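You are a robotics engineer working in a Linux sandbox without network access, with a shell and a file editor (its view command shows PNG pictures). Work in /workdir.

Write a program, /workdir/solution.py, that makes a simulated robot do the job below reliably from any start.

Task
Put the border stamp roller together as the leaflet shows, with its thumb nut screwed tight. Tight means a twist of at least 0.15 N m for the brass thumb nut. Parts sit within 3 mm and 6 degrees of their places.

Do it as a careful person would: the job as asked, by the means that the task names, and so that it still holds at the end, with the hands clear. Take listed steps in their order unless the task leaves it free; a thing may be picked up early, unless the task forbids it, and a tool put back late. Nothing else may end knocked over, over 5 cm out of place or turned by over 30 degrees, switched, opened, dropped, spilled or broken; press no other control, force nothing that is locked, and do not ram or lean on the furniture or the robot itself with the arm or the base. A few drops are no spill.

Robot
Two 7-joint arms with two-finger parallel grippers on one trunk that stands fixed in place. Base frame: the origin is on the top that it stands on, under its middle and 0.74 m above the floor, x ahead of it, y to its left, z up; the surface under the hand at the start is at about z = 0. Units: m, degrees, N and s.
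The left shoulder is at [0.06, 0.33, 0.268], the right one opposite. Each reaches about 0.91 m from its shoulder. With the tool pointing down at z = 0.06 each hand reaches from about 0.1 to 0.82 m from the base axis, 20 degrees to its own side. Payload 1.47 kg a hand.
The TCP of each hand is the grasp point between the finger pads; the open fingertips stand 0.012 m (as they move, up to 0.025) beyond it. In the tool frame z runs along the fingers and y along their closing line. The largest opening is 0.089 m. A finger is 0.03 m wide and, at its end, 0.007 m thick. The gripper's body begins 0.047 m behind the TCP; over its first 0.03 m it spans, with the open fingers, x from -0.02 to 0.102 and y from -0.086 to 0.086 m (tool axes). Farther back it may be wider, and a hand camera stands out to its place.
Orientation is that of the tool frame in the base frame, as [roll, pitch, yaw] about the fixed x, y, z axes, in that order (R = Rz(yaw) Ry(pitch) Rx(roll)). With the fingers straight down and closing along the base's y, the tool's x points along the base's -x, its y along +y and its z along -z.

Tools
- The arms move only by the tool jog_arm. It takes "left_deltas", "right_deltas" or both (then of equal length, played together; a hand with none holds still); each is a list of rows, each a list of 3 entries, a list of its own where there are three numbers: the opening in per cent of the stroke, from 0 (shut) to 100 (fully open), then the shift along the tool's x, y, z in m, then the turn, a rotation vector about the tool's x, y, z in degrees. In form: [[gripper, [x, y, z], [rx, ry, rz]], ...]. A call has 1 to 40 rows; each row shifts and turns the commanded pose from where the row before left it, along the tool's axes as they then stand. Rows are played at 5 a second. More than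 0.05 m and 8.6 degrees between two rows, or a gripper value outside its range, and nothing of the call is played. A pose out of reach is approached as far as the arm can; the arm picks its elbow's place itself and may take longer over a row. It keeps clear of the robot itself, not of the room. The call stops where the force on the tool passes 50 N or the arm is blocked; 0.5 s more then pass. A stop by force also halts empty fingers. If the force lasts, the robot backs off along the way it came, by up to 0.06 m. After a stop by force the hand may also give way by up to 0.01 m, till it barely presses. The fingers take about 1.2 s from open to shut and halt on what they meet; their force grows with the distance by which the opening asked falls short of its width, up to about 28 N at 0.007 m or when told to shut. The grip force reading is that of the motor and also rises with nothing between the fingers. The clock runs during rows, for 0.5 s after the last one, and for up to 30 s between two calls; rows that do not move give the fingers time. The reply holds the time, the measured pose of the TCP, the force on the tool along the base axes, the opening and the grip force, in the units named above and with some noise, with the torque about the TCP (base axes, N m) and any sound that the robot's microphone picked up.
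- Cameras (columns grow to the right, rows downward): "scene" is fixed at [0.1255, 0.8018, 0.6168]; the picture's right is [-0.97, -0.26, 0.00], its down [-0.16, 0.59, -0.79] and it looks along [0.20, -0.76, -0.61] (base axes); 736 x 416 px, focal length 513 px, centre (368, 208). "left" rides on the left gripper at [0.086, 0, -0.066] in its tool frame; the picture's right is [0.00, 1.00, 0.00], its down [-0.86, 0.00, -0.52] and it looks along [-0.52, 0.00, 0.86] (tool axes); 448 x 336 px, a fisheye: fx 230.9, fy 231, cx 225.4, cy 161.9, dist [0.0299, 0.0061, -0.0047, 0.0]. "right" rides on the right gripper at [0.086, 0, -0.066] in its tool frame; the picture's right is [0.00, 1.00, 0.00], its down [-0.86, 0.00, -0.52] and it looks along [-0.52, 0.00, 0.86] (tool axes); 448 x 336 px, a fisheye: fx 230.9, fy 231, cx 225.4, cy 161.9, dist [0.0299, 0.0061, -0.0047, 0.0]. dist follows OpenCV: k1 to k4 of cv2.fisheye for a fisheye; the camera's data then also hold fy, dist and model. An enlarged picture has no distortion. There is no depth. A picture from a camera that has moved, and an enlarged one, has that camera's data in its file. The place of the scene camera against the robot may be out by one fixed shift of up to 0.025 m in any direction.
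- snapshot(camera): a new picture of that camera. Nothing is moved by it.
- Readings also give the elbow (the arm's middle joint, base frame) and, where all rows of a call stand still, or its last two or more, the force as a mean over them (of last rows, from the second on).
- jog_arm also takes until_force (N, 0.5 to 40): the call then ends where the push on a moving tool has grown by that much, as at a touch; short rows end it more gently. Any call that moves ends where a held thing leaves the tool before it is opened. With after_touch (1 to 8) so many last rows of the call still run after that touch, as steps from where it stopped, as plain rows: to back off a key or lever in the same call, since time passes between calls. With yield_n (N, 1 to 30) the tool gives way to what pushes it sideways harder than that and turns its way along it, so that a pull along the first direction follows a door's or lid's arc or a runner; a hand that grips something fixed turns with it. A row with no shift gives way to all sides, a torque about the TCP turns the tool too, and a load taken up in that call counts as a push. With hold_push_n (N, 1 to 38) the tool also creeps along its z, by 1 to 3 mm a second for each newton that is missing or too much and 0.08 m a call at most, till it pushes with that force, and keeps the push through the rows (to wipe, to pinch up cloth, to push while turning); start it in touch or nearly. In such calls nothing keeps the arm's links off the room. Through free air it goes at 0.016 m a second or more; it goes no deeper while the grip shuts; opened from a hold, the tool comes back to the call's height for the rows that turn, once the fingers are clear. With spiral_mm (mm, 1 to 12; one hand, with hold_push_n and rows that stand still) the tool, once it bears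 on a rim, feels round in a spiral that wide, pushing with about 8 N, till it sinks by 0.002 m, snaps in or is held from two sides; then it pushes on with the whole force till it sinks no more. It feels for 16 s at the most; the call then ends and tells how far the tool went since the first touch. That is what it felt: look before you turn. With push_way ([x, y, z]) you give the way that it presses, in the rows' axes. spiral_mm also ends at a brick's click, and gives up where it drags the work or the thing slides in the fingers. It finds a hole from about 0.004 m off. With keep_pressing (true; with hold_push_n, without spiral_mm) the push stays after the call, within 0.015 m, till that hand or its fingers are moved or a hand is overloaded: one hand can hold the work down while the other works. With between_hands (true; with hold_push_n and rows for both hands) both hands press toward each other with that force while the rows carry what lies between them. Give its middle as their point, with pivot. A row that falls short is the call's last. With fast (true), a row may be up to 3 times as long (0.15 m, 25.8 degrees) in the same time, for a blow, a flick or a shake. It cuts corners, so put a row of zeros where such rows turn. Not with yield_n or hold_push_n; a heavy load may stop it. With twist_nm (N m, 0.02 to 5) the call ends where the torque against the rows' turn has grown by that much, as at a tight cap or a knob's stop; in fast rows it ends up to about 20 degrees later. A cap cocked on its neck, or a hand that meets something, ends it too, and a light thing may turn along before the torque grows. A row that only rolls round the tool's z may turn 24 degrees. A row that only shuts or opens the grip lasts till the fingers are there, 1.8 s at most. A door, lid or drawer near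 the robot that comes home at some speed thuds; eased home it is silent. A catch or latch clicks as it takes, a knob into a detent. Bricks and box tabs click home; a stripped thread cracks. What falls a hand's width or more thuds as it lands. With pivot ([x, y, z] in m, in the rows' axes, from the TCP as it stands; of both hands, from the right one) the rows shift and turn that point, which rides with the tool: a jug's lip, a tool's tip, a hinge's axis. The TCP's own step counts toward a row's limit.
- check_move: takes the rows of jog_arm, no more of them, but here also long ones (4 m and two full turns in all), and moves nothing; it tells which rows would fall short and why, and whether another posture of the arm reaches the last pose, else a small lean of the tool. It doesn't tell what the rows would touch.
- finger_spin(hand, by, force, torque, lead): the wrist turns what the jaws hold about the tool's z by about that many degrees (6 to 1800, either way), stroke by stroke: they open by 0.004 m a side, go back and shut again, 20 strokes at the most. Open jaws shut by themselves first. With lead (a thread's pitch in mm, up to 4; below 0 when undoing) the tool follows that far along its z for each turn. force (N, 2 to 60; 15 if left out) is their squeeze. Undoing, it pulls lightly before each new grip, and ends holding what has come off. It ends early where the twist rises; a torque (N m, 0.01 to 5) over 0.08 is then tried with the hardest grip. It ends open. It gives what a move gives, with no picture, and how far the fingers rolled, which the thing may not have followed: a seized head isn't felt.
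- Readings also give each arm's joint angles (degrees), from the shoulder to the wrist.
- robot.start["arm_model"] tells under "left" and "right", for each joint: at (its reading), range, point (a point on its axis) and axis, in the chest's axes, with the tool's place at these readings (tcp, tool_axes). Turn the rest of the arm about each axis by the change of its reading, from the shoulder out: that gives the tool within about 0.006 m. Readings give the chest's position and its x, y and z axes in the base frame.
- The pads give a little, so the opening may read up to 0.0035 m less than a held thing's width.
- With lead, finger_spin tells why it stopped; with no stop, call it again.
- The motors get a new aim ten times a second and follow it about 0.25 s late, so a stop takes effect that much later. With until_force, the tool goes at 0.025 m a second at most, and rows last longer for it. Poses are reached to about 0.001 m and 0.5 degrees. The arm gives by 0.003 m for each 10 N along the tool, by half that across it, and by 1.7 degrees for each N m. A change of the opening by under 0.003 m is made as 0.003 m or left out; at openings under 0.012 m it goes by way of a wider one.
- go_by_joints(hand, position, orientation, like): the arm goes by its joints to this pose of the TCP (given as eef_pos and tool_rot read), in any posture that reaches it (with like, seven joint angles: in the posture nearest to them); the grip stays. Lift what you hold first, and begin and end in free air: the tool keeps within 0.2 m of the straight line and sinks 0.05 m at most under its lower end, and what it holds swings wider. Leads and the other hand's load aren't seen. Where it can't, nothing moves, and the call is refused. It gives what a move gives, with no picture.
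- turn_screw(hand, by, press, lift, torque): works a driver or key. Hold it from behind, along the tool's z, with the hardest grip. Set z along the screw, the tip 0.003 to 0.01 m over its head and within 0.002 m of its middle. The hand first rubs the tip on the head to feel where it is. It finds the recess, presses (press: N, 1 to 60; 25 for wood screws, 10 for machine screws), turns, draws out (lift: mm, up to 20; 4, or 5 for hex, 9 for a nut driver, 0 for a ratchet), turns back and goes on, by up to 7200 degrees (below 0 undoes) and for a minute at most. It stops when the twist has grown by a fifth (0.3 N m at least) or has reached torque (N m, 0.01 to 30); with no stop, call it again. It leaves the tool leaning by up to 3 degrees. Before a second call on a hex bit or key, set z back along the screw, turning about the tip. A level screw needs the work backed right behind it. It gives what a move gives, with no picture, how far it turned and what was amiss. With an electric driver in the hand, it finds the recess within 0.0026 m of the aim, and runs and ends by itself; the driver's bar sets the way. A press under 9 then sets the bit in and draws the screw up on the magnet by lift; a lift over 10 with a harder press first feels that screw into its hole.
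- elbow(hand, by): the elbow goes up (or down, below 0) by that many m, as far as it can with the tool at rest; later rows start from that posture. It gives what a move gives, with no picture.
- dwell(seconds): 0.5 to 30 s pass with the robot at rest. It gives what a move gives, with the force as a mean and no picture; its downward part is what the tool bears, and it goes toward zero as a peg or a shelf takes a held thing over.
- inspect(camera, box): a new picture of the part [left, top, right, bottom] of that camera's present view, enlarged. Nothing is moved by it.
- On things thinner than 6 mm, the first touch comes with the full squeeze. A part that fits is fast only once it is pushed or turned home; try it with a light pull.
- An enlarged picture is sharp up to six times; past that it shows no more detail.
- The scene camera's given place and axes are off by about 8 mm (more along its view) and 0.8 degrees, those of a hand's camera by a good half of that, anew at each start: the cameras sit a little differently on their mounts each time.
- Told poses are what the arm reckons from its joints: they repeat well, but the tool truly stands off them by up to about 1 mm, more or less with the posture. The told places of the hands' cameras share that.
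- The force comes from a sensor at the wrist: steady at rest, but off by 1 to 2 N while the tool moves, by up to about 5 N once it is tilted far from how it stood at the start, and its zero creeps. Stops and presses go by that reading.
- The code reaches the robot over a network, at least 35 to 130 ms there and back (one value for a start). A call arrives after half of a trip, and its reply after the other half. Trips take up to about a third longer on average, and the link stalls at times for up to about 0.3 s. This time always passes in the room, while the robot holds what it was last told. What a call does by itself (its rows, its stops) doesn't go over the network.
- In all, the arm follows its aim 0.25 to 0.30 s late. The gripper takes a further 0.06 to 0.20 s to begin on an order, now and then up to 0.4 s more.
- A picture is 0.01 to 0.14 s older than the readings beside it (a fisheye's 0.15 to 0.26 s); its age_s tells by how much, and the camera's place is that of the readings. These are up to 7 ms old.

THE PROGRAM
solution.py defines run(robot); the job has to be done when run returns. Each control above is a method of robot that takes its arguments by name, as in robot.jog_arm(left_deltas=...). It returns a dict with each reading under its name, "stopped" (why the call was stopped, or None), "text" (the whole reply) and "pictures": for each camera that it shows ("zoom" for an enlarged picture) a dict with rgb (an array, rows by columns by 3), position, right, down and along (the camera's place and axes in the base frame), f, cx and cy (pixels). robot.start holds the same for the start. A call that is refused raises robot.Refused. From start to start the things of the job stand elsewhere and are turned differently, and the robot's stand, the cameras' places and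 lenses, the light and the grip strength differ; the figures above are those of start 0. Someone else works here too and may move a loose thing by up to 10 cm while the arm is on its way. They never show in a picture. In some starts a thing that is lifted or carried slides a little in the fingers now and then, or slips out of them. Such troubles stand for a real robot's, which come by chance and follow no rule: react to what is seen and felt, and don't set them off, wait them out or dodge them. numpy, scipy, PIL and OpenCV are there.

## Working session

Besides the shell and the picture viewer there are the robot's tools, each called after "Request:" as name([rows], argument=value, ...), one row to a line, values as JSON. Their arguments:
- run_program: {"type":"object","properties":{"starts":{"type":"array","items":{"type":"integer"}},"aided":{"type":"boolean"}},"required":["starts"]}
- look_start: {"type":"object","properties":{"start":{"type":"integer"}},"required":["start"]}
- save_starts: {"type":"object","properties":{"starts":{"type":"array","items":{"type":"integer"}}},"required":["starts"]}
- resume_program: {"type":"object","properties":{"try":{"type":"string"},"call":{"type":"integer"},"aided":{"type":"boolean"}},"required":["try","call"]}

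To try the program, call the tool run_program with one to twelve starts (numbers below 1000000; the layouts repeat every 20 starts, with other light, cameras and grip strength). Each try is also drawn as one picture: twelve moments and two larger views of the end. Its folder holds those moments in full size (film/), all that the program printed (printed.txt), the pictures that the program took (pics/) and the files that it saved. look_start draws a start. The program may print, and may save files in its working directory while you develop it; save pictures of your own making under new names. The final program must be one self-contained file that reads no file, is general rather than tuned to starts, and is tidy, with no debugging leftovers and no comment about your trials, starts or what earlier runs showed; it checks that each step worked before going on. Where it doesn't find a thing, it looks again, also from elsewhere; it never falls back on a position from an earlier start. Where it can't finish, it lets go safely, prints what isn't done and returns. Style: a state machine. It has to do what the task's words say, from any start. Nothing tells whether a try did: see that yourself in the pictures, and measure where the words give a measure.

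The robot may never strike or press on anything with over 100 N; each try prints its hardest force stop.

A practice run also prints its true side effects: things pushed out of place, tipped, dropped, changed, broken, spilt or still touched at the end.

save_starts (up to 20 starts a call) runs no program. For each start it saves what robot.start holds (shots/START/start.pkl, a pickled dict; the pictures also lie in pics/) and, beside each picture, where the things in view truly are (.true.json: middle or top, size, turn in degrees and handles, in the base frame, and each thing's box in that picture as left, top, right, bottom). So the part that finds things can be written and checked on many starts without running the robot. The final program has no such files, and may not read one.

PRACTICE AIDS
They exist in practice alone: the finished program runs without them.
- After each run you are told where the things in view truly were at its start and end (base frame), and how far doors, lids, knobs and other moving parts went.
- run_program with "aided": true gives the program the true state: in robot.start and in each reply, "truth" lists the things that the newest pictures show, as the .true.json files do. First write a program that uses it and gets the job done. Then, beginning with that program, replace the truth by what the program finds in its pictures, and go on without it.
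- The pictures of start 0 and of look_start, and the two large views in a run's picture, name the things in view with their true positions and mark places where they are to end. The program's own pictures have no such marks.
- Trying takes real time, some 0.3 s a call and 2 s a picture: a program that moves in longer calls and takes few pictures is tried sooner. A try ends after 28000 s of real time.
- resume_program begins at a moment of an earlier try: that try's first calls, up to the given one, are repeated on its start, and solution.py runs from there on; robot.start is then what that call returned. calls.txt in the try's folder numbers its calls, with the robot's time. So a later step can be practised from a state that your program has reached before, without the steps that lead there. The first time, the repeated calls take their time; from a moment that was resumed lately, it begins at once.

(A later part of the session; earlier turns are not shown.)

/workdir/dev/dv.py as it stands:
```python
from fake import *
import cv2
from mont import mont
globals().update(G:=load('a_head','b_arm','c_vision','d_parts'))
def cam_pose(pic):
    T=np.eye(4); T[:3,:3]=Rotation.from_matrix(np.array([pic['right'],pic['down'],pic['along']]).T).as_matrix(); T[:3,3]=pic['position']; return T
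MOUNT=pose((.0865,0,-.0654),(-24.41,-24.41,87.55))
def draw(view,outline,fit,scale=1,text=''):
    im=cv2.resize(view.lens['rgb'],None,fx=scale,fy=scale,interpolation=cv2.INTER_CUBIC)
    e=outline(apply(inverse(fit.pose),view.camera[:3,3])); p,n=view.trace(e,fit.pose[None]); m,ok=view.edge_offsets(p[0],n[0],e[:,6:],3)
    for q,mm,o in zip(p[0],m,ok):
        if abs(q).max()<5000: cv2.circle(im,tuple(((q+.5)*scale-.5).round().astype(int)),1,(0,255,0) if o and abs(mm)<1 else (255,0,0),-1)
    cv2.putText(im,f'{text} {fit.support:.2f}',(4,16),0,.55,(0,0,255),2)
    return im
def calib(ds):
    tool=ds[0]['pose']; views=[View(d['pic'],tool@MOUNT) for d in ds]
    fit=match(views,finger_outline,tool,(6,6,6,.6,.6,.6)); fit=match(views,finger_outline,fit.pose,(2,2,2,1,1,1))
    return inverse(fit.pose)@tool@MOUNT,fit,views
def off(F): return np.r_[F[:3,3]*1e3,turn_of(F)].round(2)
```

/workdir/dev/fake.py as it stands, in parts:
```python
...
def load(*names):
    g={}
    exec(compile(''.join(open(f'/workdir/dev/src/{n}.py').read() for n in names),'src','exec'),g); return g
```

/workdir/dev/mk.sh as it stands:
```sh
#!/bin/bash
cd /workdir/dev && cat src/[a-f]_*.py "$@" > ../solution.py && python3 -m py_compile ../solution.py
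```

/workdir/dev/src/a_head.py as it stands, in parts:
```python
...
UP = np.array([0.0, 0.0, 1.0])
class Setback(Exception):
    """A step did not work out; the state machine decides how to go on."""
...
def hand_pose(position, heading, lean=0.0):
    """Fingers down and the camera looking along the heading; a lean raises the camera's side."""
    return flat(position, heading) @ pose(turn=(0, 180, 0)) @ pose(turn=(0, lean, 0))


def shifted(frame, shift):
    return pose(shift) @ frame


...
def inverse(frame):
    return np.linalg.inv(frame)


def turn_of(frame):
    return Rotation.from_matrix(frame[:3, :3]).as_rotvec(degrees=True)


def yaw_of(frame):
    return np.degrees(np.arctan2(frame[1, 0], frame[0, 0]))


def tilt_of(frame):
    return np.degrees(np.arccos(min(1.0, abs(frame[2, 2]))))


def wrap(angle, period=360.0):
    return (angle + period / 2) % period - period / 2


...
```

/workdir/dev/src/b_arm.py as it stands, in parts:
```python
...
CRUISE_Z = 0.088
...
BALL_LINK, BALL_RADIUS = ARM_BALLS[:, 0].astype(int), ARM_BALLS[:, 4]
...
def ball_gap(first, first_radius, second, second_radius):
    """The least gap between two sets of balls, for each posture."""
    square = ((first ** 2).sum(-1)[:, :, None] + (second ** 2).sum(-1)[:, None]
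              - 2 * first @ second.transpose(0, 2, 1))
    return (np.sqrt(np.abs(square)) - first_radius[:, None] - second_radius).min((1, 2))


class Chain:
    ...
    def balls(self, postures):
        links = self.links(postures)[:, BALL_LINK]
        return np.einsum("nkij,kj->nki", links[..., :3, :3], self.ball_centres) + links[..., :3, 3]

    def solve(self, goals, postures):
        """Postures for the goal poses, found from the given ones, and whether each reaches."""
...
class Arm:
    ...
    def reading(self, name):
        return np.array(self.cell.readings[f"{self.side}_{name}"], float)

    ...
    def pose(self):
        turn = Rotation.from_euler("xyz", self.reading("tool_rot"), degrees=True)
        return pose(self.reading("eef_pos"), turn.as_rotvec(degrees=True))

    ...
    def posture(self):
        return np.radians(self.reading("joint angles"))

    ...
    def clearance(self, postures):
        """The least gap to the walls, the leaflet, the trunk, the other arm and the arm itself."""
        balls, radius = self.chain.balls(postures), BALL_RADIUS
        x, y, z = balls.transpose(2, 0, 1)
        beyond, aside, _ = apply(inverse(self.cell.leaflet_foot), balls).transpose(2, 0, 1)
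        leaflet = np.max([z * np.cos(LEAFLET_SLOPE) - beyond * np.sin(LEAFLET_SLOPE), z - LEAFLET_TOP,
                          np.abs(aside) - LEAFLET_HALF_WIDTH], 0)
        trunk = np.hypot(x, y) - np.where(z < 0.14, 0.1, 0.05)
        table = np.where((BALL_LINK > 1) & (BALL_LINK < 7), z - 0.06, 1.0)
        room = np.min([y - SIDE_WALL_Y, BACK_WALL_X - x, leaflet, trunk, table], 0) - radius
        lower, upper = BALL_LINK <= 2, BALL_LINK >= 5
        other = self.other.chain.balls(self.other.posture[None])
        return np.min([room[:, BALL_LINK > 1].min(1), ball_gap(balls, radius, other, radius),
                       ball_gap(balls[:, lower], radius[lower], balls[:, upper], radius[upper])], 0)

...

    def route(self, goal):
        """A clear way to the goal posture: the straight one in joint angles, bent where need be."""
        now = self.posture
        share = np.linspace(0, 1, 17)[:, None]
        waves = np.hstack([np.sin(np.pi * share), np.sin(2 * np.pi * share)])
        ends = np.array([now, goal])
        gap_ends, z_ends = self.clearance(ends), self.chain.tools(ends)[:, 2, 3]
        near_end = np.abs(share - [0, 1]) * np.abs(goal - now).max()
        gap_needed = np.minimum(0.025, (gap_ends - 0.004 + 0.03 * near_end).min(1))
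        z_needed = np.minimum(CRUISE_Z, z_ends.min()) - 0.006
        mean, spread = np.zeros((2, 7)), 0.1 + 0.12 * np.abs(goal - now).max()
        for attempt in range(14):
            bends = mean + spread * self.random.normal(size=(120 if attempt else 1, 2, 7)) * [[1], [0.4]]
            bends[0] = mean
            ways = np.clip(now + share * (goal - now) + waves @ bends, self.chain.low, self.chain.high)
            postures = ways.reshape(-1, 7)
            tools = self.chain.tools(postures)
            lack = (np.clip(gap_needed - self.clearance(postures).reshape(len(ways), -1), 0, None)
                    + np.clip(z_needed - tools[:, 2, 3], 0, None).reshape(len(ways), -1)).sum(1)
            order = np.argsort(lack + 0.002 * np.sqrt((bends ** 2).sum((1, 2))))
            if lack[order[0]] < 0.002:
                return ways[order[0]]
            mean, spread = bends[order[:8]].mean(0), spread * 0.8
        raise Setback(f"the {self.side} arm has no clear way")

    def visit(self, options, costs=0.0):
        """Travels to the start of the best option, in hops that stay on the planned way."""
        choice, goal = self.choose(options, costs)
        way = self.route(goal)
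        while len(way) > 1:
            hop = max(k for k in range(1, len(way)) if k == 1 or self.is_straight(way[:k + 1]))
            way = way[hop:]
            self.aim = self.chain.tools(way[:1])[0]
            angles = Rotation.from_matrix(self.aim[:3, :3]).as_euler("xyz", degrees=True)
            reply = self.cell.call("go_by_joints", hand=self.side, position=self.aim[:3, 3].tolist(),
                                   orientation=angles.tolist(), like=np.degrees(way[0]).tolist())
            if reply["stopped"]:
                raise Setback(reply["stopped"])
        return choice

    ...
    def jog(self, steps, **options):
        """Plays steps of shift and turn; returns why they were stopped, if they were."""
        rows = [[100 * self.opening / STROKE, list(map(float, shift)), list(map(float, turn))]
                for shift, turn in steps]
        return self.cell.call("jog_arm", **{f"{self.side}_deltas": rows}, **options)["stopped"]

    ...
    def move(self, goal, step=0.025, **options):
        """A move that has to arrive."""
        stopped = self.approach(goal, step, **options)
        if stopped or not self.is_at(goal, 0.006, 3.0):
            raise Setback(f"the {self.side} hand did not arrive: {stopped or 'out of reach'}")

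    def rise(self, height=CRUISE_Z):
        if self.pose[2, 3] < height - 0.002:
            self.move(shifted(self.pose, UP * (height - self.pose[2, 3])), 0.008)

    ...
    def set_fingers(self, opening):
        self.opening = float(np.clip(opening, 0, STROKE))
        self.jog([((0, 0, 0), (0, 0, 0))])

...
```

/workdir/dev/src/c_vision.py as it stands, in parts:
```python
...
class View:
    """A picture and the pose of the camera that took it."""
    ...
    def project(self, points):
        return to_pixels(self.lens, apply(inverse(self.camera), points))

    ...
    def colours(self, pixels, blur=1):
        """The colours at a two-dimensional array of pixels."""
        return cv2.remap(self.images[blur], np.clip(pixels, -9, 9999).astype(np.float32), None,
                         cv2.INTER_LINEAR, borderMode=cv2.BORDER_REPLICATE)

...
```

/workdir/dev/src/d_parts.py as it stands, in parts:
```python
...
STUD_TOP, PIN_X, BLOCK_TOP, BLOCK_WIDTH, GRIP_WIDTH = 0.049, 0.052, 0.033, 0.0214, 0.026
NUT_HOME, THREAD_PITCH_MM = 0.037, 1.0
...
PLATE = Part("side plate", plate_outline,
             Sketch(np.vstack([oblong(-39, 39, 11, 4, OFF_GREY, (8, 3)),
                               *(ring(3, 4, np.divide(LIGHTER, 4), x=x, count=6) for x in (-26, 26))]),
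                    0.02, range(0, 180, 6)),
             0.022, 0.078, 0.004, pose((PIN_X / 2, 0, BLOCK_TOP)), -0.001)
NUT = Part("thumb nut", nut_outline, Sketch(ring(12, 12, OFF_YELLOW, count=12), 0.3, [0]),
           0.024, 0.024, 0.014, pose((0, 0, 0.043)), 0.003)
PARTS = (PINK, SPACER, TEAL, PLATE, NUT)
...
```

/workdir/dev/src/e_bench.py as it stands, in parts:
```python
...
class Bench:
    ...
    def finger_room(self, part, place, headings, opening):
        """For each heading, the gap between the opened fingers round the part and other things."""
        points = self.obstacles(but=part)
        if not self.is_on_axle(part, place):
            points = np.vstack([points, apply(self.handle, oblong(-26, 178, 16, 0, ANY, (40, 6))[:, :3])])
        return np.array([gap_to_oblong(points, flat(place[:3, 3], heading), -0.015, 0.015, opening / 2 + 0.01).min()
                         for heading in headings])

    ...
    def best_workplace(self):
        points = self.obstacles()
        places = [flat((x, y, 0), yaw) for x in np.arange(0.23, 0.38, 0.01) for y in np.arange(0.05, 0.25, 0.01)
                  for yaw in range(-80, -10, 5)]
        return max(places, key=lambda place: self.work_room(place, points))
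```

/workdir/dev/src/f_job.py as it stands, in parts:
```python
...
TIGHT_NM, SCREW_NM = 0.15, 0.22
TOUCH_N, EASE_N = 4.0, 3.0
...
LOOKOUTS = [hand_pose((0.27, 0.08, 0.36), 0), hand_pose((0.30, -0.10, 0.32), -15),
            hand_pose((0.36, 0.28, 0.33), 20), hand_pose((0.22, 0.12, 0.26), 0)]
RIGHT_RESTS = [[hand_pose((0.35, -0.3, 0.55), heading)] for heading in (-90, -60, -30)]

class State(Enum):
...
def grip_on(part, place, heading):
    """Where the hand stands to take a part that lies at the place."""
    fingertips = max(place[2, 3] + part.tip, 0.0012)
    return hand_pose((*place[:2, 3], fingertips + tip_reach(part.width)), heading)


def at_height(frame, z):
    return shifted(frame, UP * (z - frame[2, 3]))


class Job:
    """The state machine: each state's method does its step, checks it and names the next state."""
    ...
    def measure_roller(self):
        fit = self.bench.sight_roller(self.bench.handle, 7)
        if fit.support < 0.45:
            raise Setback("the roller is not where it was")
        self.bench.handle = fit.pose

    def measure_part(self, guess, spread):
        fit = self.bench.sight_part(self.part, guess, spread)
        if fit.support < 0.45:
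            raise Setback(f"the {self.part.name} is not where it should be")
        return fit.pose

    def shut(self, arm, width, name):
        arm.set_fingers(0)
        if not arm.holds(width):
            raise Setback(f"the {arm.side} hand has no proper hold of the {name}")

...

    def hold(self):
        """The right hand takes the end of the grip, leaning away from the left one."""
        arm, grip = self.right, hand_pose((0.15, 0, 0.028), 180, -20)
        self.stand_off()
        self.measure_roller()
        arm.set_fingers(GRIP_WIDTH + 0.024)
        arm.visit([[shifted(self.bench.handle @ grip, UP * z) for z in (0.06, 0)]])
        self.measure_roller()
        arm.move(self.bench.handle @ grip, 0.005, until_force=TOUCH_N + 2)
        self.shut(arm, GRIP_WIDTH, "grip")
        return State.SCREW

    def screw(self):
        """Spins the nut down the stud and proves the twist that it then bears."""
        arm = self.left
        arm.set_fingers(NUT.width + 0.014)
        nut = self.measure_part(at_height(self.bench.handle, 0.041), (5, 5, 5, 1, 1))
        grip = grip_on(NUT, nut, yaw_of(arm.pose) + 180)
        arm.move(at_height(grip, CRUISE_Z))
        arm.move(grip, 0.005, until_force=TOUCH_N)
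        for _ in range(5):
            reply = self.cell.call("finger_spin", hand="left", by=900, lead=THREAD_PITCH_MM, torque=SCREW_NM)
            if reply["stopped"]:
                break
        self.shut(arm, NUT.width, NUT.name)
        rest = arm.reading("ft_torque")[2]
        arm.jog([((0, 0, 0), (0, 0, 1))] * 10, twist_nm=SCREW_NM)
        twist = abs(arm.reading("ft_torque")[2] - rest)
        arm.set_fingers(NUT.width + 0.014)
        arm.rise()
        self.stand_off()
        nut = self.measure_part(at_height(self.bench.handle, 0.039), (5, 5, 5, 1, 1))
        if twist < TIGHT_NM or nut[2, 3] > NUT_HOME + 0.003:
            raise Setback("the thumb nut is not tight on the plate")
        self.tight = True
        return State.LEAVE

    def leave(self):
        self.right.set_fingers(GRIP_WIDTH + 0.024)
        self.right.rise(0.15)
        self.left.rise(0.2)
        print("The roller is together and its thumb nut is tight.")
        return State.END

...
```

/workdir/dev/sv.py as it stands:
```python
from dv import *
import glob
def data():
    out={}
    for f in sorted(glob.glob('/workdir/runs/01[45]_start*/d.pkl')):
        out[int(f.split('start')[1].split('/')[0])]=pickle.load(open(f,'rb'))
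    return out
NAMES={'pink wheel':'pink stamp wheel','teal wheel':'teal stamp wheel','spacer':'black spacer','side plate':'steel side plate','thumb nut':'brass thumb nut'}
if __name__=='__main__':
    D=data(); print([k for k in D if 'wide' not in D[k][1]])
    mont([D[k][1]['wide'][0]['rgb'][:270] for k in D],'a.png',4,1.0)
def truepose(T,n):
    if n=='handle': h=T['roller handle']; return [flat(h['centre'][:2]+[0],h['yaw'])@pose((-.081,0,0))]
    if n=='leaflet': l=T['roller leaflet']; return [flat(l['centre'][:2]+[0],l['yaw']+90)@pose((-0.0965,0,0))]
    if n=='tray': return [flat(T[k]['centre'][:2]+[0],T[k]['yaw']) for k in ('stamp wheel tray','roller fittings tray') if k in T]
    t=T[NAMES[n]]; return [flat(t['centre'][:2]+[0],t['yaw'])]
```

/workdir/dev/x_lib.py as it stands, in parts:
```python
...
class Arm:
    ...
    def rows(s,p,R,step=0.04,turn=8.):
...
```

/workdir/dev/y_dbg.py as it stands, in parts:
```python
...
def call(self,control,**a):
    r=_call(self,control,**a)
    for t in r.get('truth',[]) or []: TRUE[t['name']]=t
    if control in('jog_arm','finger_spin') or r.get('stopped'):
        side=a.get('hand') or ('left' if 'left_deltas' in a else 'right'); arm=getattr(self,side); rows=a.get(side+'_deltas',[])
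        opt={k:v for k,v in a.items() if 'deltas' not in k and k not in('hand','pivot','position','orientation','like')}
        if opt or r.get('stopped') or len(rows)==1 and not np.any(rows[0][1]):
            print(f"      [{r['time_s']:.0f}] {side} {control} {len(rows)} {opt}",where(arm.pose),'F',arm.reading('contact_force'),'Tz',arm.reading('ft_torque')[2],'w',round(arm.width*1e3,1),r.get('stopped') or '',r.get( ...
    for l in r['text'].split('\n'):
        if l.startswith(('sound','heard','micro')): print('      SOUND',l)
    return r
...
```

```bash
cd /workdir; sed -n 136,200p runs/016_start40/printed.txt | cut -c1-170
```

```text
[237] FETCH fitted=3
      [243] left jog_arm 1 {} [421.2 -11.3  87.7 178.1   0.1] F [ 0.2 -0.5 -0.1] Tz 0.02 w 37.6  
    v57 side plate 0.99 at [421.5 -11.3   0.9  -1.8   0. ] d [ 0.3  0.  -0.6 -0. ]  true [422. -11.   0.] 178.0 180
      [248] left jog_arm 13 {'until_force': 4.0} [421.9 -11.2  26.7 178.1   0.1] F [ 0.  -0.6 -0.4] Tz 0.02 w 37.6  
    v58 side plate 1.00 at [421.4 -11.4   0.6  -1.8   0. ] d [-0.1 -0.1 -0.3  0. ]  true [422. -11.   0.] 178.0 180
      [250] left jog_arm 1 {'until_force': 4.0} [421.8 -11.3  26.8 178.1   0.1] F [ 0.  -0.6 -0.4] Tz 0.01 w 37.6  
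      [252] left jog_arm 1 {} [421.8 -11.3  26.9 178.1   0.1] F [-0.1 -0.4 -0.1] Tz 0.01 w 22.1  
[255] FIT fitted=3
    v59 roller 0.86 at [256.8 191.4   0.4 -38.6   0. ] d [-0.5  0.  -0.1 -0. ] 
    v60 side plate 0.67 at [276.6 175.1  61.6 -38.5   0.2] d [ 0.5  0.2 -0.3 -0.1]  true [278. 175.  61.] 142.0 180
    held [  0.    0.1 -26.6   0.1   0.1  -0. ]
      rel seat [ 0.02  0.25 18.75  0.13] aim err [0.14 0.21 0.1 ]
      [268] left jog_arm 20 {'until_force': 4.0} [277.4 174.9  60.3 141.5   0.1] F [ 0.  -0.6  0.1] Tz 0.01 w 22.1 stopped in row 20 (left hand): the force on the tool ch
      rel seat [0.43 0.11 0.35 0.13] aim err [ 0.34 -0.19  1.35]
      [269] left jog_arm 1 {} [277.3 174.9  60.2 141.5   0.1] F [-0.2 -0.6 -0.1] Tz 0.01 w 35.5  
[271] CHECK fitted=3
    v61 side plate 0.74 at [277.2 175.5  33.8 -38.6   0.3] d [-0.1  0.3 -5.5  0.1]  true [278. 175.  33.] 142.0 180
    v62 roller 0.78 at [257.  191.8   0.6 -38.7   0. ] d [-0.1  0.4  0.1 -0.1] 
The side plate is on.
[273] SURVEY fitted=4
      [275] left jog_arm 1 {} [331.6 131.5  88.2 141.4   0.1] F [ 0.  -0.5 -0.4] Tz 0.02 w 88.8  
    v63 roller 0.84 at [257.6 191.3   0.7 -38.7   0. ] d [-1.3 -2.1  0.2  1.3] 
    v64 thumb nut 0.96 at [ 228.9 -121.3    5.5    5.6    0. ] d [ 0.9 -3.3 -2.5  5.6]  true [ 230. -121.    6.] -91.0 0
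[279] FETCH fitted=4
      [285] left jog_arm 1 {} [ 228.9 -121.9   88.1 -159.4    0.1] F [-0.3 -0.2 -0.3] Tz 0.01 w 40.4  
    v65 thumb nut 0.95 at [ 228.8 -121.4    6.5    6.     0. ] d [-0.2 -0.   1.   0.3]  true [ 230. -121.    6.] -91.0 0
      [290] left jog_arm 11 {'until_force': 4.0} [ 228.8 -121.7   34.5 -159.4    0.1] F [-0.1 -0.5 -0.5] Tz 0.02 w 40.4  
    v66 thumb nut 0.89 at [ 228.6 -121.6    6.5    6.     0. ] d [-0.2 -0.2 -0.1  0. ]  true [ 230. -121.    6.] -91.0 0
      [292] left jog_arm 1 {'until_force': 4.0} [ 228.8 -121.8   34.6 -159.4    0.1] F [-0.1 -0.4 -0.6] Tz 0.02 w 40.4  
      [293] left jog_arm 1 {} [ 228.8 -121.8   34.5 -159.4    0.1] F [-0.1 -0.5 -0.5] Tz 0.02 w 22.1  
[297] FIT fitted=4
    v67 roller 0.68 at [256.9 191.4   0.5 -38.6   0. ] d [-0.6 -0.3 -0.   0.1] 
    v68 thumb nut 0.75 at [257.2 190.8  59.8 -53.6   0.6] d [ 0.3 -0.4 -0.4 -0.4]  true [258. 191.  60.] -151.0 1
    held [  0.1  -0.3 -28.4  -0.6  -0.   -0. ]
      rel seat [ -0.43  -0.34   8.46 -15.  ] aim err [-0.52  0.04 -0.05]
      [307] left jog_arm 10 {'until_force': 4.0} [256.4 191.9  71.7 141.4   0. ] F [ 0.  -0.5  0.3] Tz 0.02 w 22.1 stopped in row 10 (left hand): the force on the tool ch
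      rel seat [ -0.57  -0.28  -0.24 -15.  ] aim err [-0.62  0.14  0.76]
      [309] left jog_arm 1 {} [256.4 192.   71.6 141.4   0. ] F [ 0.  -0.1  0. ] Tz 0.01 w 37.6  
[310] CHECK fitted=4
    v69 thumb nut 0.84 at [256.1 191.7  43.9 -38.6   0.2] d [-0.8 -0.4 -5.6  0. ]  true [257. 191.  43.] -151.0 0
    v70 roller 0.72 at [256.2 191.6   0.7 -38.6   0. ] d [-0.7 -0.4  0.2 -0. ] 
The thumb nut is on.
[312] HOLD fitted=5
    v71 roller 0.72 at [256.3 191.4   0.5 -38.6   0. ] d [ 0.2 -0.   0.   0. ] 
      [316] right jog_arm 1 {} [ 349.8 -300.2  550.1   90.1    0.1] F [ 0.2  0.  -0.2] Tz 0.01 w 49.9  
Hold: go_by_joints was refused: it found no way there; nothing moved.
[329] RECOVER fitted=5
[341] SURVEY fitted=5
      [342] left jog_arm 1 {} [310.7 147.7  88.  141.5   0.1] F [-0.1 -0.6 -0.7] Tz 0.02 w 88.8  
    v72 roller 0.77 at [257.1 191.    0.6 -38.7   0. ] d [-1.6 -2.7  0.1  1.3] 
[346] HOLD fitted=5
    v73 roller 0.70 at [256.2 191.4   0.7 -38.6   0. ] d [-0.9 -0.2  0.2  0. ] 
      [353] right jog_arm 1 {} [ 350.2 -299.8  550.1   90.1    0.1] F [ 0.   0.1 -0.2] Tz 0.01 w 49.9  
Hold: go_by_joints was refused: it found no way there; nothing moved.
[365] RECOVER fitted=5
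[378] SURVEY fitted=5
      [378] left jog_arm 1 {} [312.1 146.9  88.2 141.5   0.1] F [-0.3 -0.2 -0.3] Tz 0.01 w 88.8  
    v74 roller 0.76 at [256.7 191.    0.6 -38.6   0. ] d [-1.9 -2.9  0.1  1.4] 
[382] HOLD fitted=5
    v75 roller 0.71 at [256.2 191.4   0.5 -38.6   0. ] d [-0.6  0.   0.   0. ] 
      [389] right jog_arm 1 {} [ 350.  -300.   549.5   90.     0.1] F [0.1 0.  0. ] Tz 0.01 w 49.9  
Hold: go_by_joints was refused: it found no way there; nothing moved.
[403] RECOVER fitted=5
[403] SURVEY fitted=5
      [404] left jog_arm 1 {} [311.5 146.8  87.8 141.6   0.1] F [ 0.2 -0.1  0. ] Tz 0.02 w 88.8  
```

View /workdir/runs/016_start40/film.png

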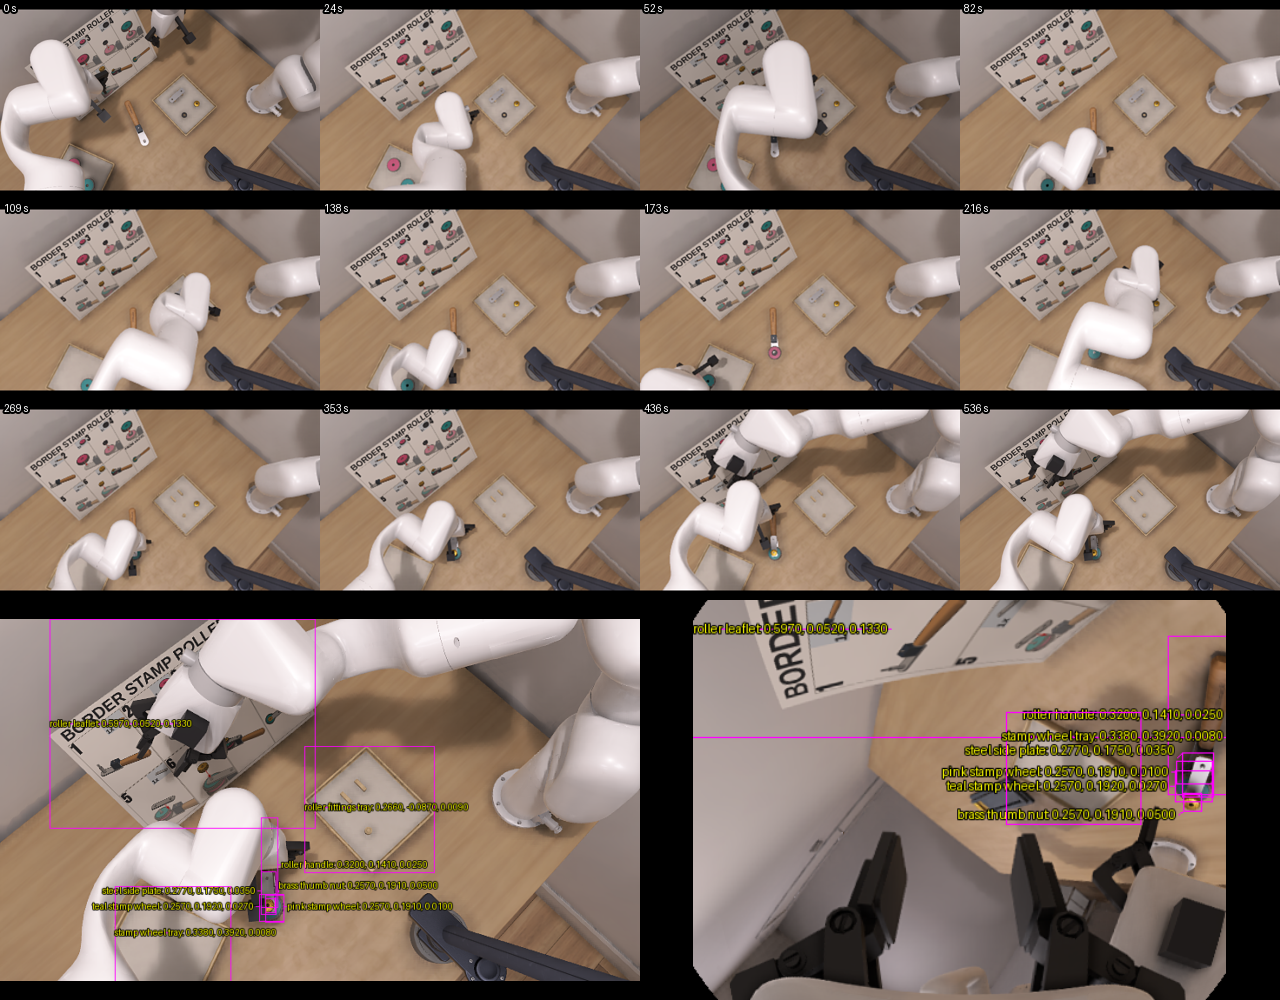

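```bash
cd /workdir/dev; python3 - <<'EOF'
s=open('src/b_arm.py').read()
a=s.index('    def route(self'); b=s.index('    def visit')
s=s[:a]+'''    def plain_way(self, goal):
        """The straight way to a posture: of the upright hand where it can be, else in joint angles."""
        way = np.linspace(self.posture, goal, 17)
        tools = self.chain.tools(way)
        goals = [hand_pose(position, yaw_of(tool) + 180)
                 for tool, position in zip(tools, np.linspace(tools[0, :3, 3], tools[-1, :3, 3], len(way)))]
        inner, reached = self.chain.solve(np.array(goals[1:-1]), way[1:-1])
        upright = np.vstack([way[:1], inner, way[-1:]])
        smooth = reached.all() and np.abs(np.diff(upright, 2, 0)).max() < 0.2
        return upright if smooth and max(tilt_of(tools[0]), tilt_of(tools[-1])) < 3 else way

    def route(self, goal):
        """A clear way to a posture: the plain one, bent where need be and kept low."""
        plain = self.plain_way(goal)
        share, length = np.linspace(0, 1, len(plain))[:, None], np.abs(goal - plain[0]).max()
        waves = np.hstack([np.sin(np.pi * share), np.sin(2 * np.pi * share)])
        gap_ends, z_ends = self.clearance(plain[[0, -1]]), self.chain.tools(plain[[0, -1]])[:, 2, 3]
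        gap_needed = np.minimum(0.025, (gap_ends - 0.004 + 0.03 * length * np.abs(share - [0, 1])).min(1))
        z_needed = min(CRUISE_Z, *z_ends) - 0.006
        bends, spread = np.zeros((1, 2, 7)), 0.1 + 0.1 * length
        for attempt in range(16):
            ways = np.clip(plain + waves @ bends, self.chain.low, self.chain.high)
            heights = self.chain.tools(ways.reshape(-1, 7))[:, 2, 3].reshape(len(ways), -1)
            gaps = self.clearance(ways.reshape(-1, 7)).reshape(len(ways), -1)
            lack = (np.clip(gap_needed - gaps, 0, None) + np.clip(z_needed - heights, 0, None)).sum(1)
            climb = np.clip(heights.max(1) - z_ends.max(), 0, None)
            order = np.argsort(lack + 0.1 * climb + 0.002 * np.sqrt((bends ** 2).sum((1, 2))))
            if lack[order[0]] < 0.002 and (climb[order[0]] < 0.02 or attempt > 9):
                return ways[order[0]]
            tries = bends[order[:8]].mean(0) + spread * self.random.normal(size=(100, 2, 7)) * [[1], [0.4]]
            bends, spread = np.concatenate([bends[order[:1]], tries]), spread * 0.8
        raise Setback(f"the {self.side} arm has no clear way")

'''+s[b:]
s=s.replace("ball_gap(balls, radius, other, radius),","ball_gap(balls, radius, other, radius) - 0.012,")
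open('src/b_arm.py','w').write(s)

s=open('src/f_job.py').read()
a=s.index('    def hold(self'); b=s.index('    def leave')
s=s[:a]+'''    def hold(self):
        """The right hand takes the end of the grip, leaning away from the left one over the nut."""
        arm, handle, grip = self.right, self.bench.handle, hand_pose((0.15, 0, 0.028), 180, -20)
        self.left.set_fingers(NUT.width + 0.014)
        self.left.visit([[handle @ hand_pose(UP * z, side) for z in (CRUISE_Z + 0.01, 0.064)] for side in (0, 180)],
                        [0, 3])
        self.measure_roller()
        arm.set_fingers(GRIP_WIDTH + 0.024)
        arm.visit([[shifted(self.bench.handle @ grip, UP * z) for z in (0.06, 0)]])
        self.measure_roller()
        arm.move(self.bench.handle @ grip, 0.005, until_force=TOUCH_N + 2)
        self.shut(arm, GRIP_WIDTH, "grip")
        return State.SCREW

    def screw(self):
        """Spins the nut down the stud and proves the twist that it then bears."""
        arm = self.left
        grip = grip_on(NUT, self.measure_nut(), yaw_of(arm.pose) + 180)
        arm.move(at_height(grip, CRUISE_Z))
        arm.move(grip, 0.005, until_force=TOUCH_N)
        for _ in range(5):
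            reply = self.cell.call("finger_spin", hand="left", by=900, lead=THREAD_PITCH_MM, torque=SCREW_NM)
            if reply["stopped"]:
                break
        self.shut(arm, NUT.width, NUT.name)
        rest = arm.reading("ft_torque")[2]
        arm.jog([((0, 0, 0), (0, 0, 1))] * 10, twist_nm=SCREW_NM)
        twist = abs(arm.reading("ft_torque")[2] - rest)
        arm.set_fingers(NUT.width + 0.014)
        arm.rise(CRUISE_Z + 0.01)
        if twist < TIGHT_NM or self.measure_nut()[2, 3] > NUT_HOME + 0.002:
            raise Setback("the thumb nut is not tight on the plate")
        self.tight = True
        return State.LEAVE

    def measure_nut(self):
        self.measure_roller()
        return self.measure_part(at_height(self.bench.handle, 0.04), (1.5, 1.5, 6, 1, 1))

'''+s[b:]
s=s.replace("for heading in (-90, -60, -30)]","for heading in (-150, -120, -90)]")
open('src/f_job.py','w').write(s)

s=open('y_dbg.py').read()
s=s.replace("LOG=[];","""import builtins
def note(*a):
    with open('dbg.txt','a') as f: builtins.print(*a,file=f)
def print(*a): note(*a); builtins.print(*a) if not str(a[0]).startswith((' ','[','The ')) or 'together' in a[0] else None
LOG=[];""")
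s=s.replace("if opt or r.get('stopped') or len(rows)==1 and not np.any(rows[0][1]):","if opt and len(rows)!=1 or r.get('stopped') or len(rows)==1 and rows[0][0]==0 and not np.any(rows[0][1]):")
s=s.replace("r.get('stopped') or '',","(r.get('stopped') or '')[:70].replace('the force on the tool changed by as much as','FORCE'),")
open('y_dbg.py','w').write(s)
EOF
cat > t26.py <<'EOF'
from sv import *
globals().update(load('a_head','b_arm','c_vision','d_parts','e_bench','f_job'))
D=data()
class Kin(Fake):
    def go_by_joints(s,hand,position,orientation,like):
        s.hops+=1; s.qs.append(np.radians(like)); return {hand+'_eef_pos':position,hand+'_tool_rot':orientation,hand+'_joint angles':like,'stopped':None}
def trip(j,arm,f,tag):
    r=j.cell.robot; r.hops=0; r.qs=[arm.posture]; t0=time.time()
    try: f()
    except Setback as e: return f'{tag} FAIL({e})'
    q=np.vstack([np.linspace(a,b,6) for a,b in zip(r.qs,r.qs[1:])]); t=arm.chain.tools(q)
    return f"{tag} h{r.hops}{'f' if q[-1,5]<0 else ''} z{t[:,2,3].min()*1e3:.0f}-{t[:,2,3].max()*1e3:.0f} t{max(map(tilt_of,t)):.0f} g{arm.clearance(q).min()*1e3:.0f}"
for k in ([int(a) for a in sys.argv[1:]] or D):
    T=D[k][0]; j=Job(Kin(k-20)); b=j.bench; L,R=j.left,j.right
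    out=[trip(j,R,lambda:R.visit(RIGHT_RESTS),'rest')]; trip(j,L,lambda:L.visit([[LOOKOUTS[0]]]),'look')
    j.cell.leaflet_foot=truepose(T,'leaflet')[0]; b.trays=truepose(T,'tray')
    for p in PARTS: b.loose[p.name]=shifted(truepose(T,p.name)[0],UP*.006)
    b.handle=b.best_workplace()
    for n,p in enumerate(PARTS):
        b.fitted=n; trip(j,L,lambda:L.visit([[LOOKOUTS[0]]]),'look'); place=b.loose[p.name]
        hs=yaw_of(place)+np.arange(0,360,180 if p is PLATE else 15); room=b.finger_room(p,place,hs,p.width+.016)
        o=trip(j,L,lambda:L.visit([[at_height(grip_on(p,place,h),CRUISE_Z),grip_on(p,place,h)] for h in hs],np.clip(1-room/.012,0,None)**2*10),'pick')
        if 'FAIL' in o: out.append(o)
        out.append(trip(j,L,j.stand_off,p.name[:4]+('F' if L.posture[5]<0 else '')))
    H=b.handle; out.append(trip(j,L,lambda:L.visit([[H@hand_pose(UP*z,s) for z in (.098,.064)] for s in (0,180)],[0,3]),'over')+f' s{wrap(yaw_of(L.pose)+180-yaw_of(H)):.0f}')
    g=hand_pose((0.15,0,0.028),180,-20); out.append(trip(j,R,lambda:R.visit([[shifted(H@g,UP*z) for z in (.06,0)]]),'hold'))
    print(k,' | '.join(out),flush=True)
EOF
time python3 t26.py
```

```text
20 rest h3 z321-550 t0 g-43 | pink h4 z88-92 t1 g94 | spac h5 z88-93 t1 g92 | teal h3 z88-88 t0 g73 | side h5 z88-93 t1 g116 | thum h5 z88-93 t1 g74 | over h1 z88-98 t1 g79 s0 | hold h12 z88-550 t44 g30
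21 rest h12 z256-550 t31 g-3 | pink h2 z88-89 t0 g82 | spac h4 z88-94 t1 g99 | tealF h2f z88-88 t1 g34 | side h5 z88-92 t1 g102 | thum h5 z88-92 t1 g97 | over h1 z88-98 t1 g65 s0 | hold h10 z88-550 t45 g35
22 rest h3 z340-550 t0 g-91 | pink h2 z88-89 t0 g48 | spac h3 z88-93 t2 g43 | tealF h2f z88-90 t0 g57 | side h4 z88-91 t0 g53 | thum h4 z88-92 t1 g6 | over h1 z88-98 t1 g45 s0 | hold h14 z88-550 t41 g35
23 rest h10 z297-550 t29 g5 | pink h4 z88-92 t1 g60 | spac h2 z88-92 t1 g66 | tealF h2f z88-88 t0 g34 | side h2 z88-93 t2 g68 | thum h3 z88-92 t1 g47 | over h1 z88-98 t1 g45 s0 | hold h10 z88-550 t42 g27
24 rest h8 z353-550 t11 g-43 | pink h4 z88-91 t1 g88 | spac h5 z88-93 t1 g104 | teal h3 z88-89 t0 g71 | side h3 z88-92 t2 g62 | thum h7 z88-97 t29 g76 | over h1 z88-98 t1 g84 s0 | hold h10 z88-550 t45 g36
25 rest h4 z324-550 t0 g-137 | pink h2 z88-90 t0 g60 | spac h4 z88-91 t0 g20 | tealF h6f z81-107 t32 g65 | side h4 z88-92 t0 g71 | thum h4 z88-92 t0 g35 | over h3 z88-100 t1 g46 s0 | hold h14 z88-550 t40 g27
26 rest h11 z122-550 t48 g19 | pink h3 z88-92 t1 g85 | spac h5 z88-93 t1 g98 | teal h3 z88-89 t0 g83 | side h5 z88-92 t1 g118 | thum h5 z88-93 t1 g94 | over h1 z88-98 t1 g76 s0 | hold h10 z88-550 t44 g35
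27 rest h3 z256-550 t0 g24 | pink h4 z88-92 t0 g91 | spac h6 z87-93 t1 g81 | teal h3 z88-89 t1 g61 | side h5 z88-91 t0 g52 | thum h7 z82-95 t27 g40 | over h1 z88-98 t1 g93 s0 | hold h12 z88-550 t26 g29
28 rest h3 z297-550 t0 g-45 | pink h4 z88-91 t0 g94 | spac h5 z88-92 t1 g95 | teal h3 z88-89 t1 g81 | side h4 z88-91 t0 g58 | thum h5 z87-93 t1 g58 | over h1 z88-98 t1 g96 s0 | hold h12 z88-550 t44 g26
29 rest h8 z272-550 t30 g-8 | pink h3 z88-90 t0 g60 | spac h2 z88-91 t1 g65 | teal h4 z88-91 t0 g64 | side h3 z88-92 t1 g60 | thum h3 z88-91 t1 g65 | over h1 z88-98 t1 g44 s0 | hold h10 z88-550 t45 g35
30 rest h3 z316-550 t0 g-85 | pink h3 z88-92 t0 g97 | spac h5 z88-92 t1 g105 | teal h2 z87-88 t1 g66 | side h7 z85-100 t26 g70 | thum h5 z88-93 t2 g82 | over h1 z88-98 t1 g86 s0 | hold h12 z88-550 t44 g27
31 rest h3 z349-550 t0 g-43 | pink h4 z88-93 t1 g68 | spac h3 z88-92 t1 g67 | tealF h3f z88-90 t1 g67 | side h3 z88-92 t2 g66 | thum h3 z88-92 t1 g58 | over h1 z88-98 t1 g47 s0 | hold h13 z88-550 t47 g25
32 rest h3 z331-550 t0 g-42 | pink h5 z88-93 t0 g50 | spac h2 z88-92 t1 g64 | tealF h4f z87-89 t13 g43 | side h3 z88-93 t2 g68 | thum h3 z88-92 t1 g56 | over h1 z88-98 t1 g43 s0 | hold h13 z88-550 t46 g25
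33 rest h10 z276-550 t15 g-66 | pink h2 z88-89 t0 g79 | spac h5 z88-92 t1 g104 | tealF h2f z88-88 t0 g69 | side h6 z85-104 t39 g48 | thum h5 z87-92 t1 g74 | over h1 z88-98 t1 g81 s0 | hold h10 z88-550 t45 g38
34 rest h9 z250-550 t11 g-39 | pink h3 z88-91 t0 g85 | spac h4 z88-94 t1 g120 | teal h3 z88-88 t1 g49 | side h4 z88-92 t1 g51 | thum h5 z88-92 t1 g104 | over h1 z88-98 t1 g88 s0 | hold h9 z88-550 t44 g35
35 rest h3 z274-550 t0 g-88 | pink h1 z88-89 t0 g76 | spac h3 z88-90 t0 g76 | tealF h6f z85-97 t12 g62 | side h3 z88-91 t0 g87 | thum h4 z88-90 t0 g59 | over h2 z88-98 t1 g76 s0 | hold h12 z88-550 t45 g25
36 rest h3 z339-550 t0 g-92 | pink h2 z88-89 t0 g57 | spac h3 z88-91 t0 g52 | tealF h7f z87-110 t36 g48 | side h3 z88-92 t0 g66 | thum h4 z88-91 t0 g28 | over h3 z88-100 t1 g52 s0 | hold h14 z88-550 t35 g33
37 rest h4 z262-550 t0 g-45 | pink h3 z88-89 t0 g74 | spac h2 z88-92 t1 g65 | teal h4 z88-92 t1 g65 | side h3 z88-93 t2 g66 | thum h3 z88-92 t1 g49 | over h1 z88-98 t1 g42 s0 | hold h13 z88-550 t46 g27
38 rest h3 z346-550 t0 g-45 | pink h2 z88-89 t0 g60 | spac h4 z88-91 t0 g59 | tealF h7f z84-96 t11 g97 | side h4 z88-91 t0 g73 | thum h4 z88-91 t0 g59 | over h3 z88-99 t1 g51 s0 | hold h12 z88-550 t44 g25
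39 rest h3 z334-550 t0 g-77 | pink h3 z88-93 t1 g92 | spac h4 z88-94 t1 g113 | teal h3 z88-88 t0 g75 | side h5 z87-93 t1 g104 | thum h5 z88-94 t1 g105 | over h1 z88-98 t1 g77 s0 | hold h12 z88-550 t44 g29
real	0m44.601s
user	0m44.484s
sys	0m0.288s
```

```bash
cd /workdir/dev; cat > t27.py <<'EOF'
import sys; sys.argv=['x','25']
exec(open('t26.py').read().split('for k in (')[0])
for k in (5,0,2):
    j=Job(Kin(k)); R=j.right; print(trip(j,R,lambda:R.visit(RIGHT_RESTS),'rest')); q=np.array(j.cell.robot.qs); print(np.degrees(q).round()); print(R.clearance(q), R.chain.tools(q)[:,:3,3])
    b=R.chain.balls(q[:1])[0]; print('min y',(b[:,1]-BALL_RADIUS).min(), 'max x',b[:,0].max())
EOF
python3 t27.py
```

```text
rest h4 z324-550 t0 g-137
[[  52.  -38.  -30.  129.  -18.   85. -151.]
 [  31.  -33.  -15.  120.   -8.   91. -127.]
 [   3.  -28.    3.  106.    1.  102. -100.]
 [ -31.  -24.   22.   84.   10.  118.  -72.]
 [ -37.  -22.   25.   79.   11.  121.  -67.]]
[-0.1367 -0.0857 -0.0218  0.0367  0.0419] [[ 0.3728 -0.2742  0.3237]
 [ 0.3671 -0.2806  0.3803]
 [ 0.36   -0.2887  0.451 ]
 [ 0.3514 -0.2984  0.5359]
 [ 0.35   -0.3     0.55  ]]
min y -0.5866679152061728 max x 0.3728133263396344
rest h3 z321-550 t0 g-43
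[[  40.  -21.   -5.  123.   -2.   78. -145.]
 [  17.  -26.    7.  114.    3.   91. -118.]
 [  -7.  -27.   16.  102.    7.  104.  -94.]
 [ -37.  -22.   25.   79.   11.  121.  -67.]]
[-0.043  -0.0299  0.0063  0.0422] [[ 0.3704 -0.1262  0.3206]
 [ 0.364  -0.1805  0.3923]
 [ 0.3576 -0.2348  0.464 ]
 [ 0.35   -0.3     0.55  ]]
min y -0.49302343881649496 max x 0.37031619311647346
rest h3 z340-550 t0 g-91
[[  44.  -28.  -22.  123.  -10.   84. -155.]
 [  20.  -27.   -5.  113.   -2.   94. -124.]
 [ -11.  -25.   13.   97.    6.  107.  -92.]
 [ -37.  -22.   25.   79.   11.  121.  -67.]]
[-0.0907 -0.0497  0.0063  0.0423] [[ 0.3952 -0.2399  0.3404]
 [ 0.3811 -0.2587  0.4059]
 [ 0.3641 -0.2812  0.4845]
 [ 0.35   -0.3     0.55  ]]
min y -0.5406501474909029 max x 0.3956885002671543
```

```bash
cd /workdir/dev; cat > t28.py <<'EOF'
from sv import *
D=data(); out=[]
for k in D:
    v=View(*D[k][1]['wide']); r=[k]
    for x in (.3,.45):
        ys=np.arange(-.38,-1.0,-.005); c=np.log(v.colours(v.project(np.c_[0*ys+x,ys,0*ys])[None])[0]+10); f=c[:,0]-c[:,2]; r.append(ys[np.argmin(f[4:]-f[:-4])+2])
    xs=np.arange(.55,1.1,.005); c=np.log(v.colours(v.project(np.c_[xs,0*xs-.45,0*xs])[None])[0]+10); f=c[:,0]-c[:,2]; r.append(xs[np.argmin(f[4:]-f[:-4])+2])
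    out.append(r)
print(np.array(out).T.round(2))
EOF
python3 t28.py; cat > t27.py <<'EOF'
import sys
exec(open('t26.py').read().split('for k in (')[0])
for k in (0,3):
    j=Job(Kin(k)); R=j.right; L=j.left; T=D[k+20][0]; print(trip(j,R,lambda:R.visit(RIGHT_RESTS),'rest'))
    b=j.bench; j.cell.leaflet_foot=truepose(T,'leaflet')[0]; b.trays=truepose(T,'tray'); H=b.best_workplace()
    trip(j,L,lambda:L.visit([[H@hand_pose(UP*z,s) for z in (.098,.064)] for s in (0,180)],[0,3]),'over')
    g=hand_pose((0.15,0,0.028),180,-20); print(trip(j,R,lambda:R.visit([[shifted(H@g,UP*z) for z in (.06,0)]]),'hold'))
    q=np.array(j.cell.robot.qs)[[0,3,6,-1]]; print(np.c_[np.degrees(q).round(),R.clearance(q), R.chain.tools(q)[:,:3,3]])
EOF
python3 t27.py
```

```text
[[20.   21.   22.   23.   24.   25.   26.   27.   28.   29.   30.   31.   32.   33.   34.   35.   36.   37.   38.   39.  ]
 [-0.48 -0.48 -0.72 -0.48 -0.48 -0.44 -0.48 -0.53 -0.48 -0.48 -0.79 -0.48 -0.48 -0.52 -0.48 -0.52 -0.66 -0.48 -0.48 -0.62]
 [-0.48 -0.48 -0.53 -0.48 -0.48 -0.58 -0.48 -0.54 -0.48 -0.48 -0.53 -0.48 -0.48 -0.53 -0.48 -0.53 -0.54 -0.48 -0.48 -0.54]
 [ 0.73  0.73  0.69  0.64  0.73  0.78  0.74  0.69  0.73  0.73  0.68  0.63  0.68  0.69  0.73  0.73  0.69  0.73  0.73  0.74]]
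rest h3 z321-550 t0 g-43
hold h12 z88-550 t44 g30
[[-37.     -22.      25.      79.      11.     121.     -67.       0.0422   0.35    -0.3      0.55  ]
 [-20.     -15.      42.      77.      41.     130.     -18.       0.0342   0.2235  -0.0451   0.5414]
 [ -3.      -7.      39.      85.      38.     129.      12.       0.0298   0.1959  -0.0268   0.4878]
 [ 37.      23.      10.     113.      22.      48.      71.       0.0682   0.3749   0.0936   0.088 ]]
rest h10 z297-550 t29 g5
hold h10 z88-550 t42 g27
[[-37.     -22.      25.      79.      11.     121.     -67.       0.0419   0.35    -0.3      0.55  ]
 [-19.     -19.      58.     111.      25.      92.     -14.       0.0658   0.2845  -0.0058   0.3115]
 [  1.      -9.      49.     120.      32.      86.      16.       0.0379   0.2014   0.033    0.2565]
 [ 62.       6.      -9.     138.      37.      32.      87.       0.0628   0.3034   0.0541   0.088 ]]
```

```bash
cd /workdir/dev; python3 - <<'EOF'
s=open('src/b_arm.py').read()
a=s.index('    def plain_way(self'); b=s.index('    def route')
s=s[:a]+'''    def plain_way(self, goal):
        """The straight way to a posture: that of the hand where there is one, else in joint angles."""
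        way = np.linspace(self.posture, goal, 17)
        tools = self.chain.tools(way)
        upright = [hand_pose((0, 0, 0), yaw_of(tool) + 180) for tool in tools]
        leans = np.linspace(*(turn_of(inverse(upright[k]) @ tools[k]) for k in (0, -1)), len(way))
        positions = np.linspace(tools[0, :3, 3], tools[-1, :3, 3], len(way))
        goals = [shifted(hand @ pose(turn=lean), position) for hand, lean, position in zip(upright, leans, positions)]
        straight, reached = self.chain.solve(np.array(goals), way)
        return straight if reached.all() and np.abs(np.diff(straight, 2, 0)).max() < 0.2 else way

'''+s[b:]
open('src/b_arm.py','w').write(s)
s=open('src/f_job.py').read()
s=s.replace("for heading in (-150, -120, -90)]","for heading in (-90, -60, -30)]")
open('src/f_job.py','w').write(s)
EOF
python3 t26.py | awk -F'|' '{print $1 "|" $4 "|" $NF}'; ./mk.sh y_dbg.py
```

```text
20 rest h3 z321-550 t0 g-43 | teal h3 z88-88 t0 g73 | hold h12 z88-550 t52 g33
21 rest h6 z276-550 t18 g-3 | tealF h2f z88-88 t1 g34 | hold h12 z88-550 t20 g35
22 rest h3 z340-550 t0 g-91 | tealF h2f z88-90 t0 g57 | hold h13 z88-550 t23 g39
23 rest h9 z297-550 t28 g5 | tealF h2f z88-88 t0 g34 | hold h14 z88-550 t43 g25
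24 rest h8 z353-550 t11 g-43 | teal h3 z88-89 t0 g71 | hold h12 z88-550 t21 g29
25 rest h4 z324-550 t0 g-137 | tealF h6f z81-107 t32 g65 | hold h7 z88-550 t28 g28
26 rest h10 z143-550 t42 g19 | teal h3 z88-89 t0 g83 | hold h12 z88-550 t20 g33
27 rest h10 z214-550 t60 g37 | teal h3 z88-89 t1 g61 | hold h13 z88-550 t41 g32
28 rest h3 z297-550 t0 g-45 | teal h3 z88-89 t1 g81 | hold h11 z88-550 t54 g30
29 rest h8 z273-550 t29 g-8 | teal h4 z88-91 t0 g64 | hold h12 z88-550 t21 g35
30 rest h3 z316-550 t0 g-85 | teal h2 z87-88 t1 g66 | hold h11 z88-550 t54 g31
31 rest h3 z349-550 t0 g-43 | tealF h3f z88-90 t1 g67 | hold h13 z88-550 t27 g25
32 rest h3 z331-550 t0 g-42 | tealF h4f z87-89 t13 g43 | hold h10 z85-550 t37 g34
33 rest h10 z276-550 t15 g-66 | tealF h2f z88-88 t0 g69 | hold h13 z88-550 t41 g33
34 rest h9 z250-550 t11 g-39 | teal h3 z88-88 t1 g49 | hold h11 z88-550 t20 g28
35 rest h3 z274-550 t0 g-88 | tealF h6f z85-97 t12 g62 | hold h13 z88-550 t24 g29
36 rest h3 z339-550 t0 g-92 | tealF h7f z87-110 t36 g48 | hold h12 z88-550 t21 g26
37 rest h4 z262-550 t0 g-45 | teal h4 z88-92 t1 g65 | hold h12 z88-550 t57 g26
38 rest h3 z346-550 t0 g-45 | tealF h7f z84-96 t11 g97 | hold h11 z88-550 t53 g32
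39 rest h3 z334-550 t0 g-77 | teal h3 z88-88 t0 g75 | hold h12 z88-550 t52 g33
```

Request:
run_program(starts=[41], aided=true)

```text
start 41: the program ran to its end; ended at 579 s after 336 calls; force stops 0; side effects: none; picture: runs/017_start41/film.png
truly, at the start (base frame, m): roller handle middle [0.264, 0.119, 0.025], turned -1.0 degrees; pink stamp wheel middle [0.318, 0.333, 0.012], turned -101.0 degrees; black spacer middle [0.256, -0.012, 0.017], turned -83.0 degrees; teal stamp wheel middle [0.246, 0.393, 0.011], turned -101.0 degrees; steel side plate middle [0.34, -0.038, 0.016], turned -83.0 degrees; brass thumb nut middle [0.264, -0.082, 0.013], turned -83.0 degrees; roller leaflet middle [0.584, 0.158, 0.133], turned -99.0 degrees; roller fittings tray middle [0.295, -0.043, 0.009], turned -83.0 degrees; stamp wheel tray middle [0.282, 0.366, 0.008], turned -101.0 degrees
truly, at the end (base frame, m): roller handle middle [0.298, 0.159, 0.025], turned -51.0 degrees; pink stamp wheel middle [0.247, 0.222, 0.01], turned 72.0 degrees; teal stamp wheel middle [0.248, 0.222, 0.027], turned -168.0 degrees; steel side plate middle [0.264, 0.201, 0.035], turned 129.0 degrees; brass thumb nut middle [0.247, 0.221, 0.044], turned -146.0 degrees; roller fittings tray middle [0.295, -0.043, 0.009], turned -83.0 degrees; stamp wheel tray middle [0.282, 0.366, 0.008], turned -101.0 degrees; roller leaflet middle [0.584, 0.158, 0.133], turned -99.0 degrees
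Arrange: the left hand did not arrive: stopped in row 6 (left hand): the held thing left the tool; the commanded pose is now the measured one.
Fit: the pink wheel does not go down.
The roller is together and its thumb nut is tight.
```

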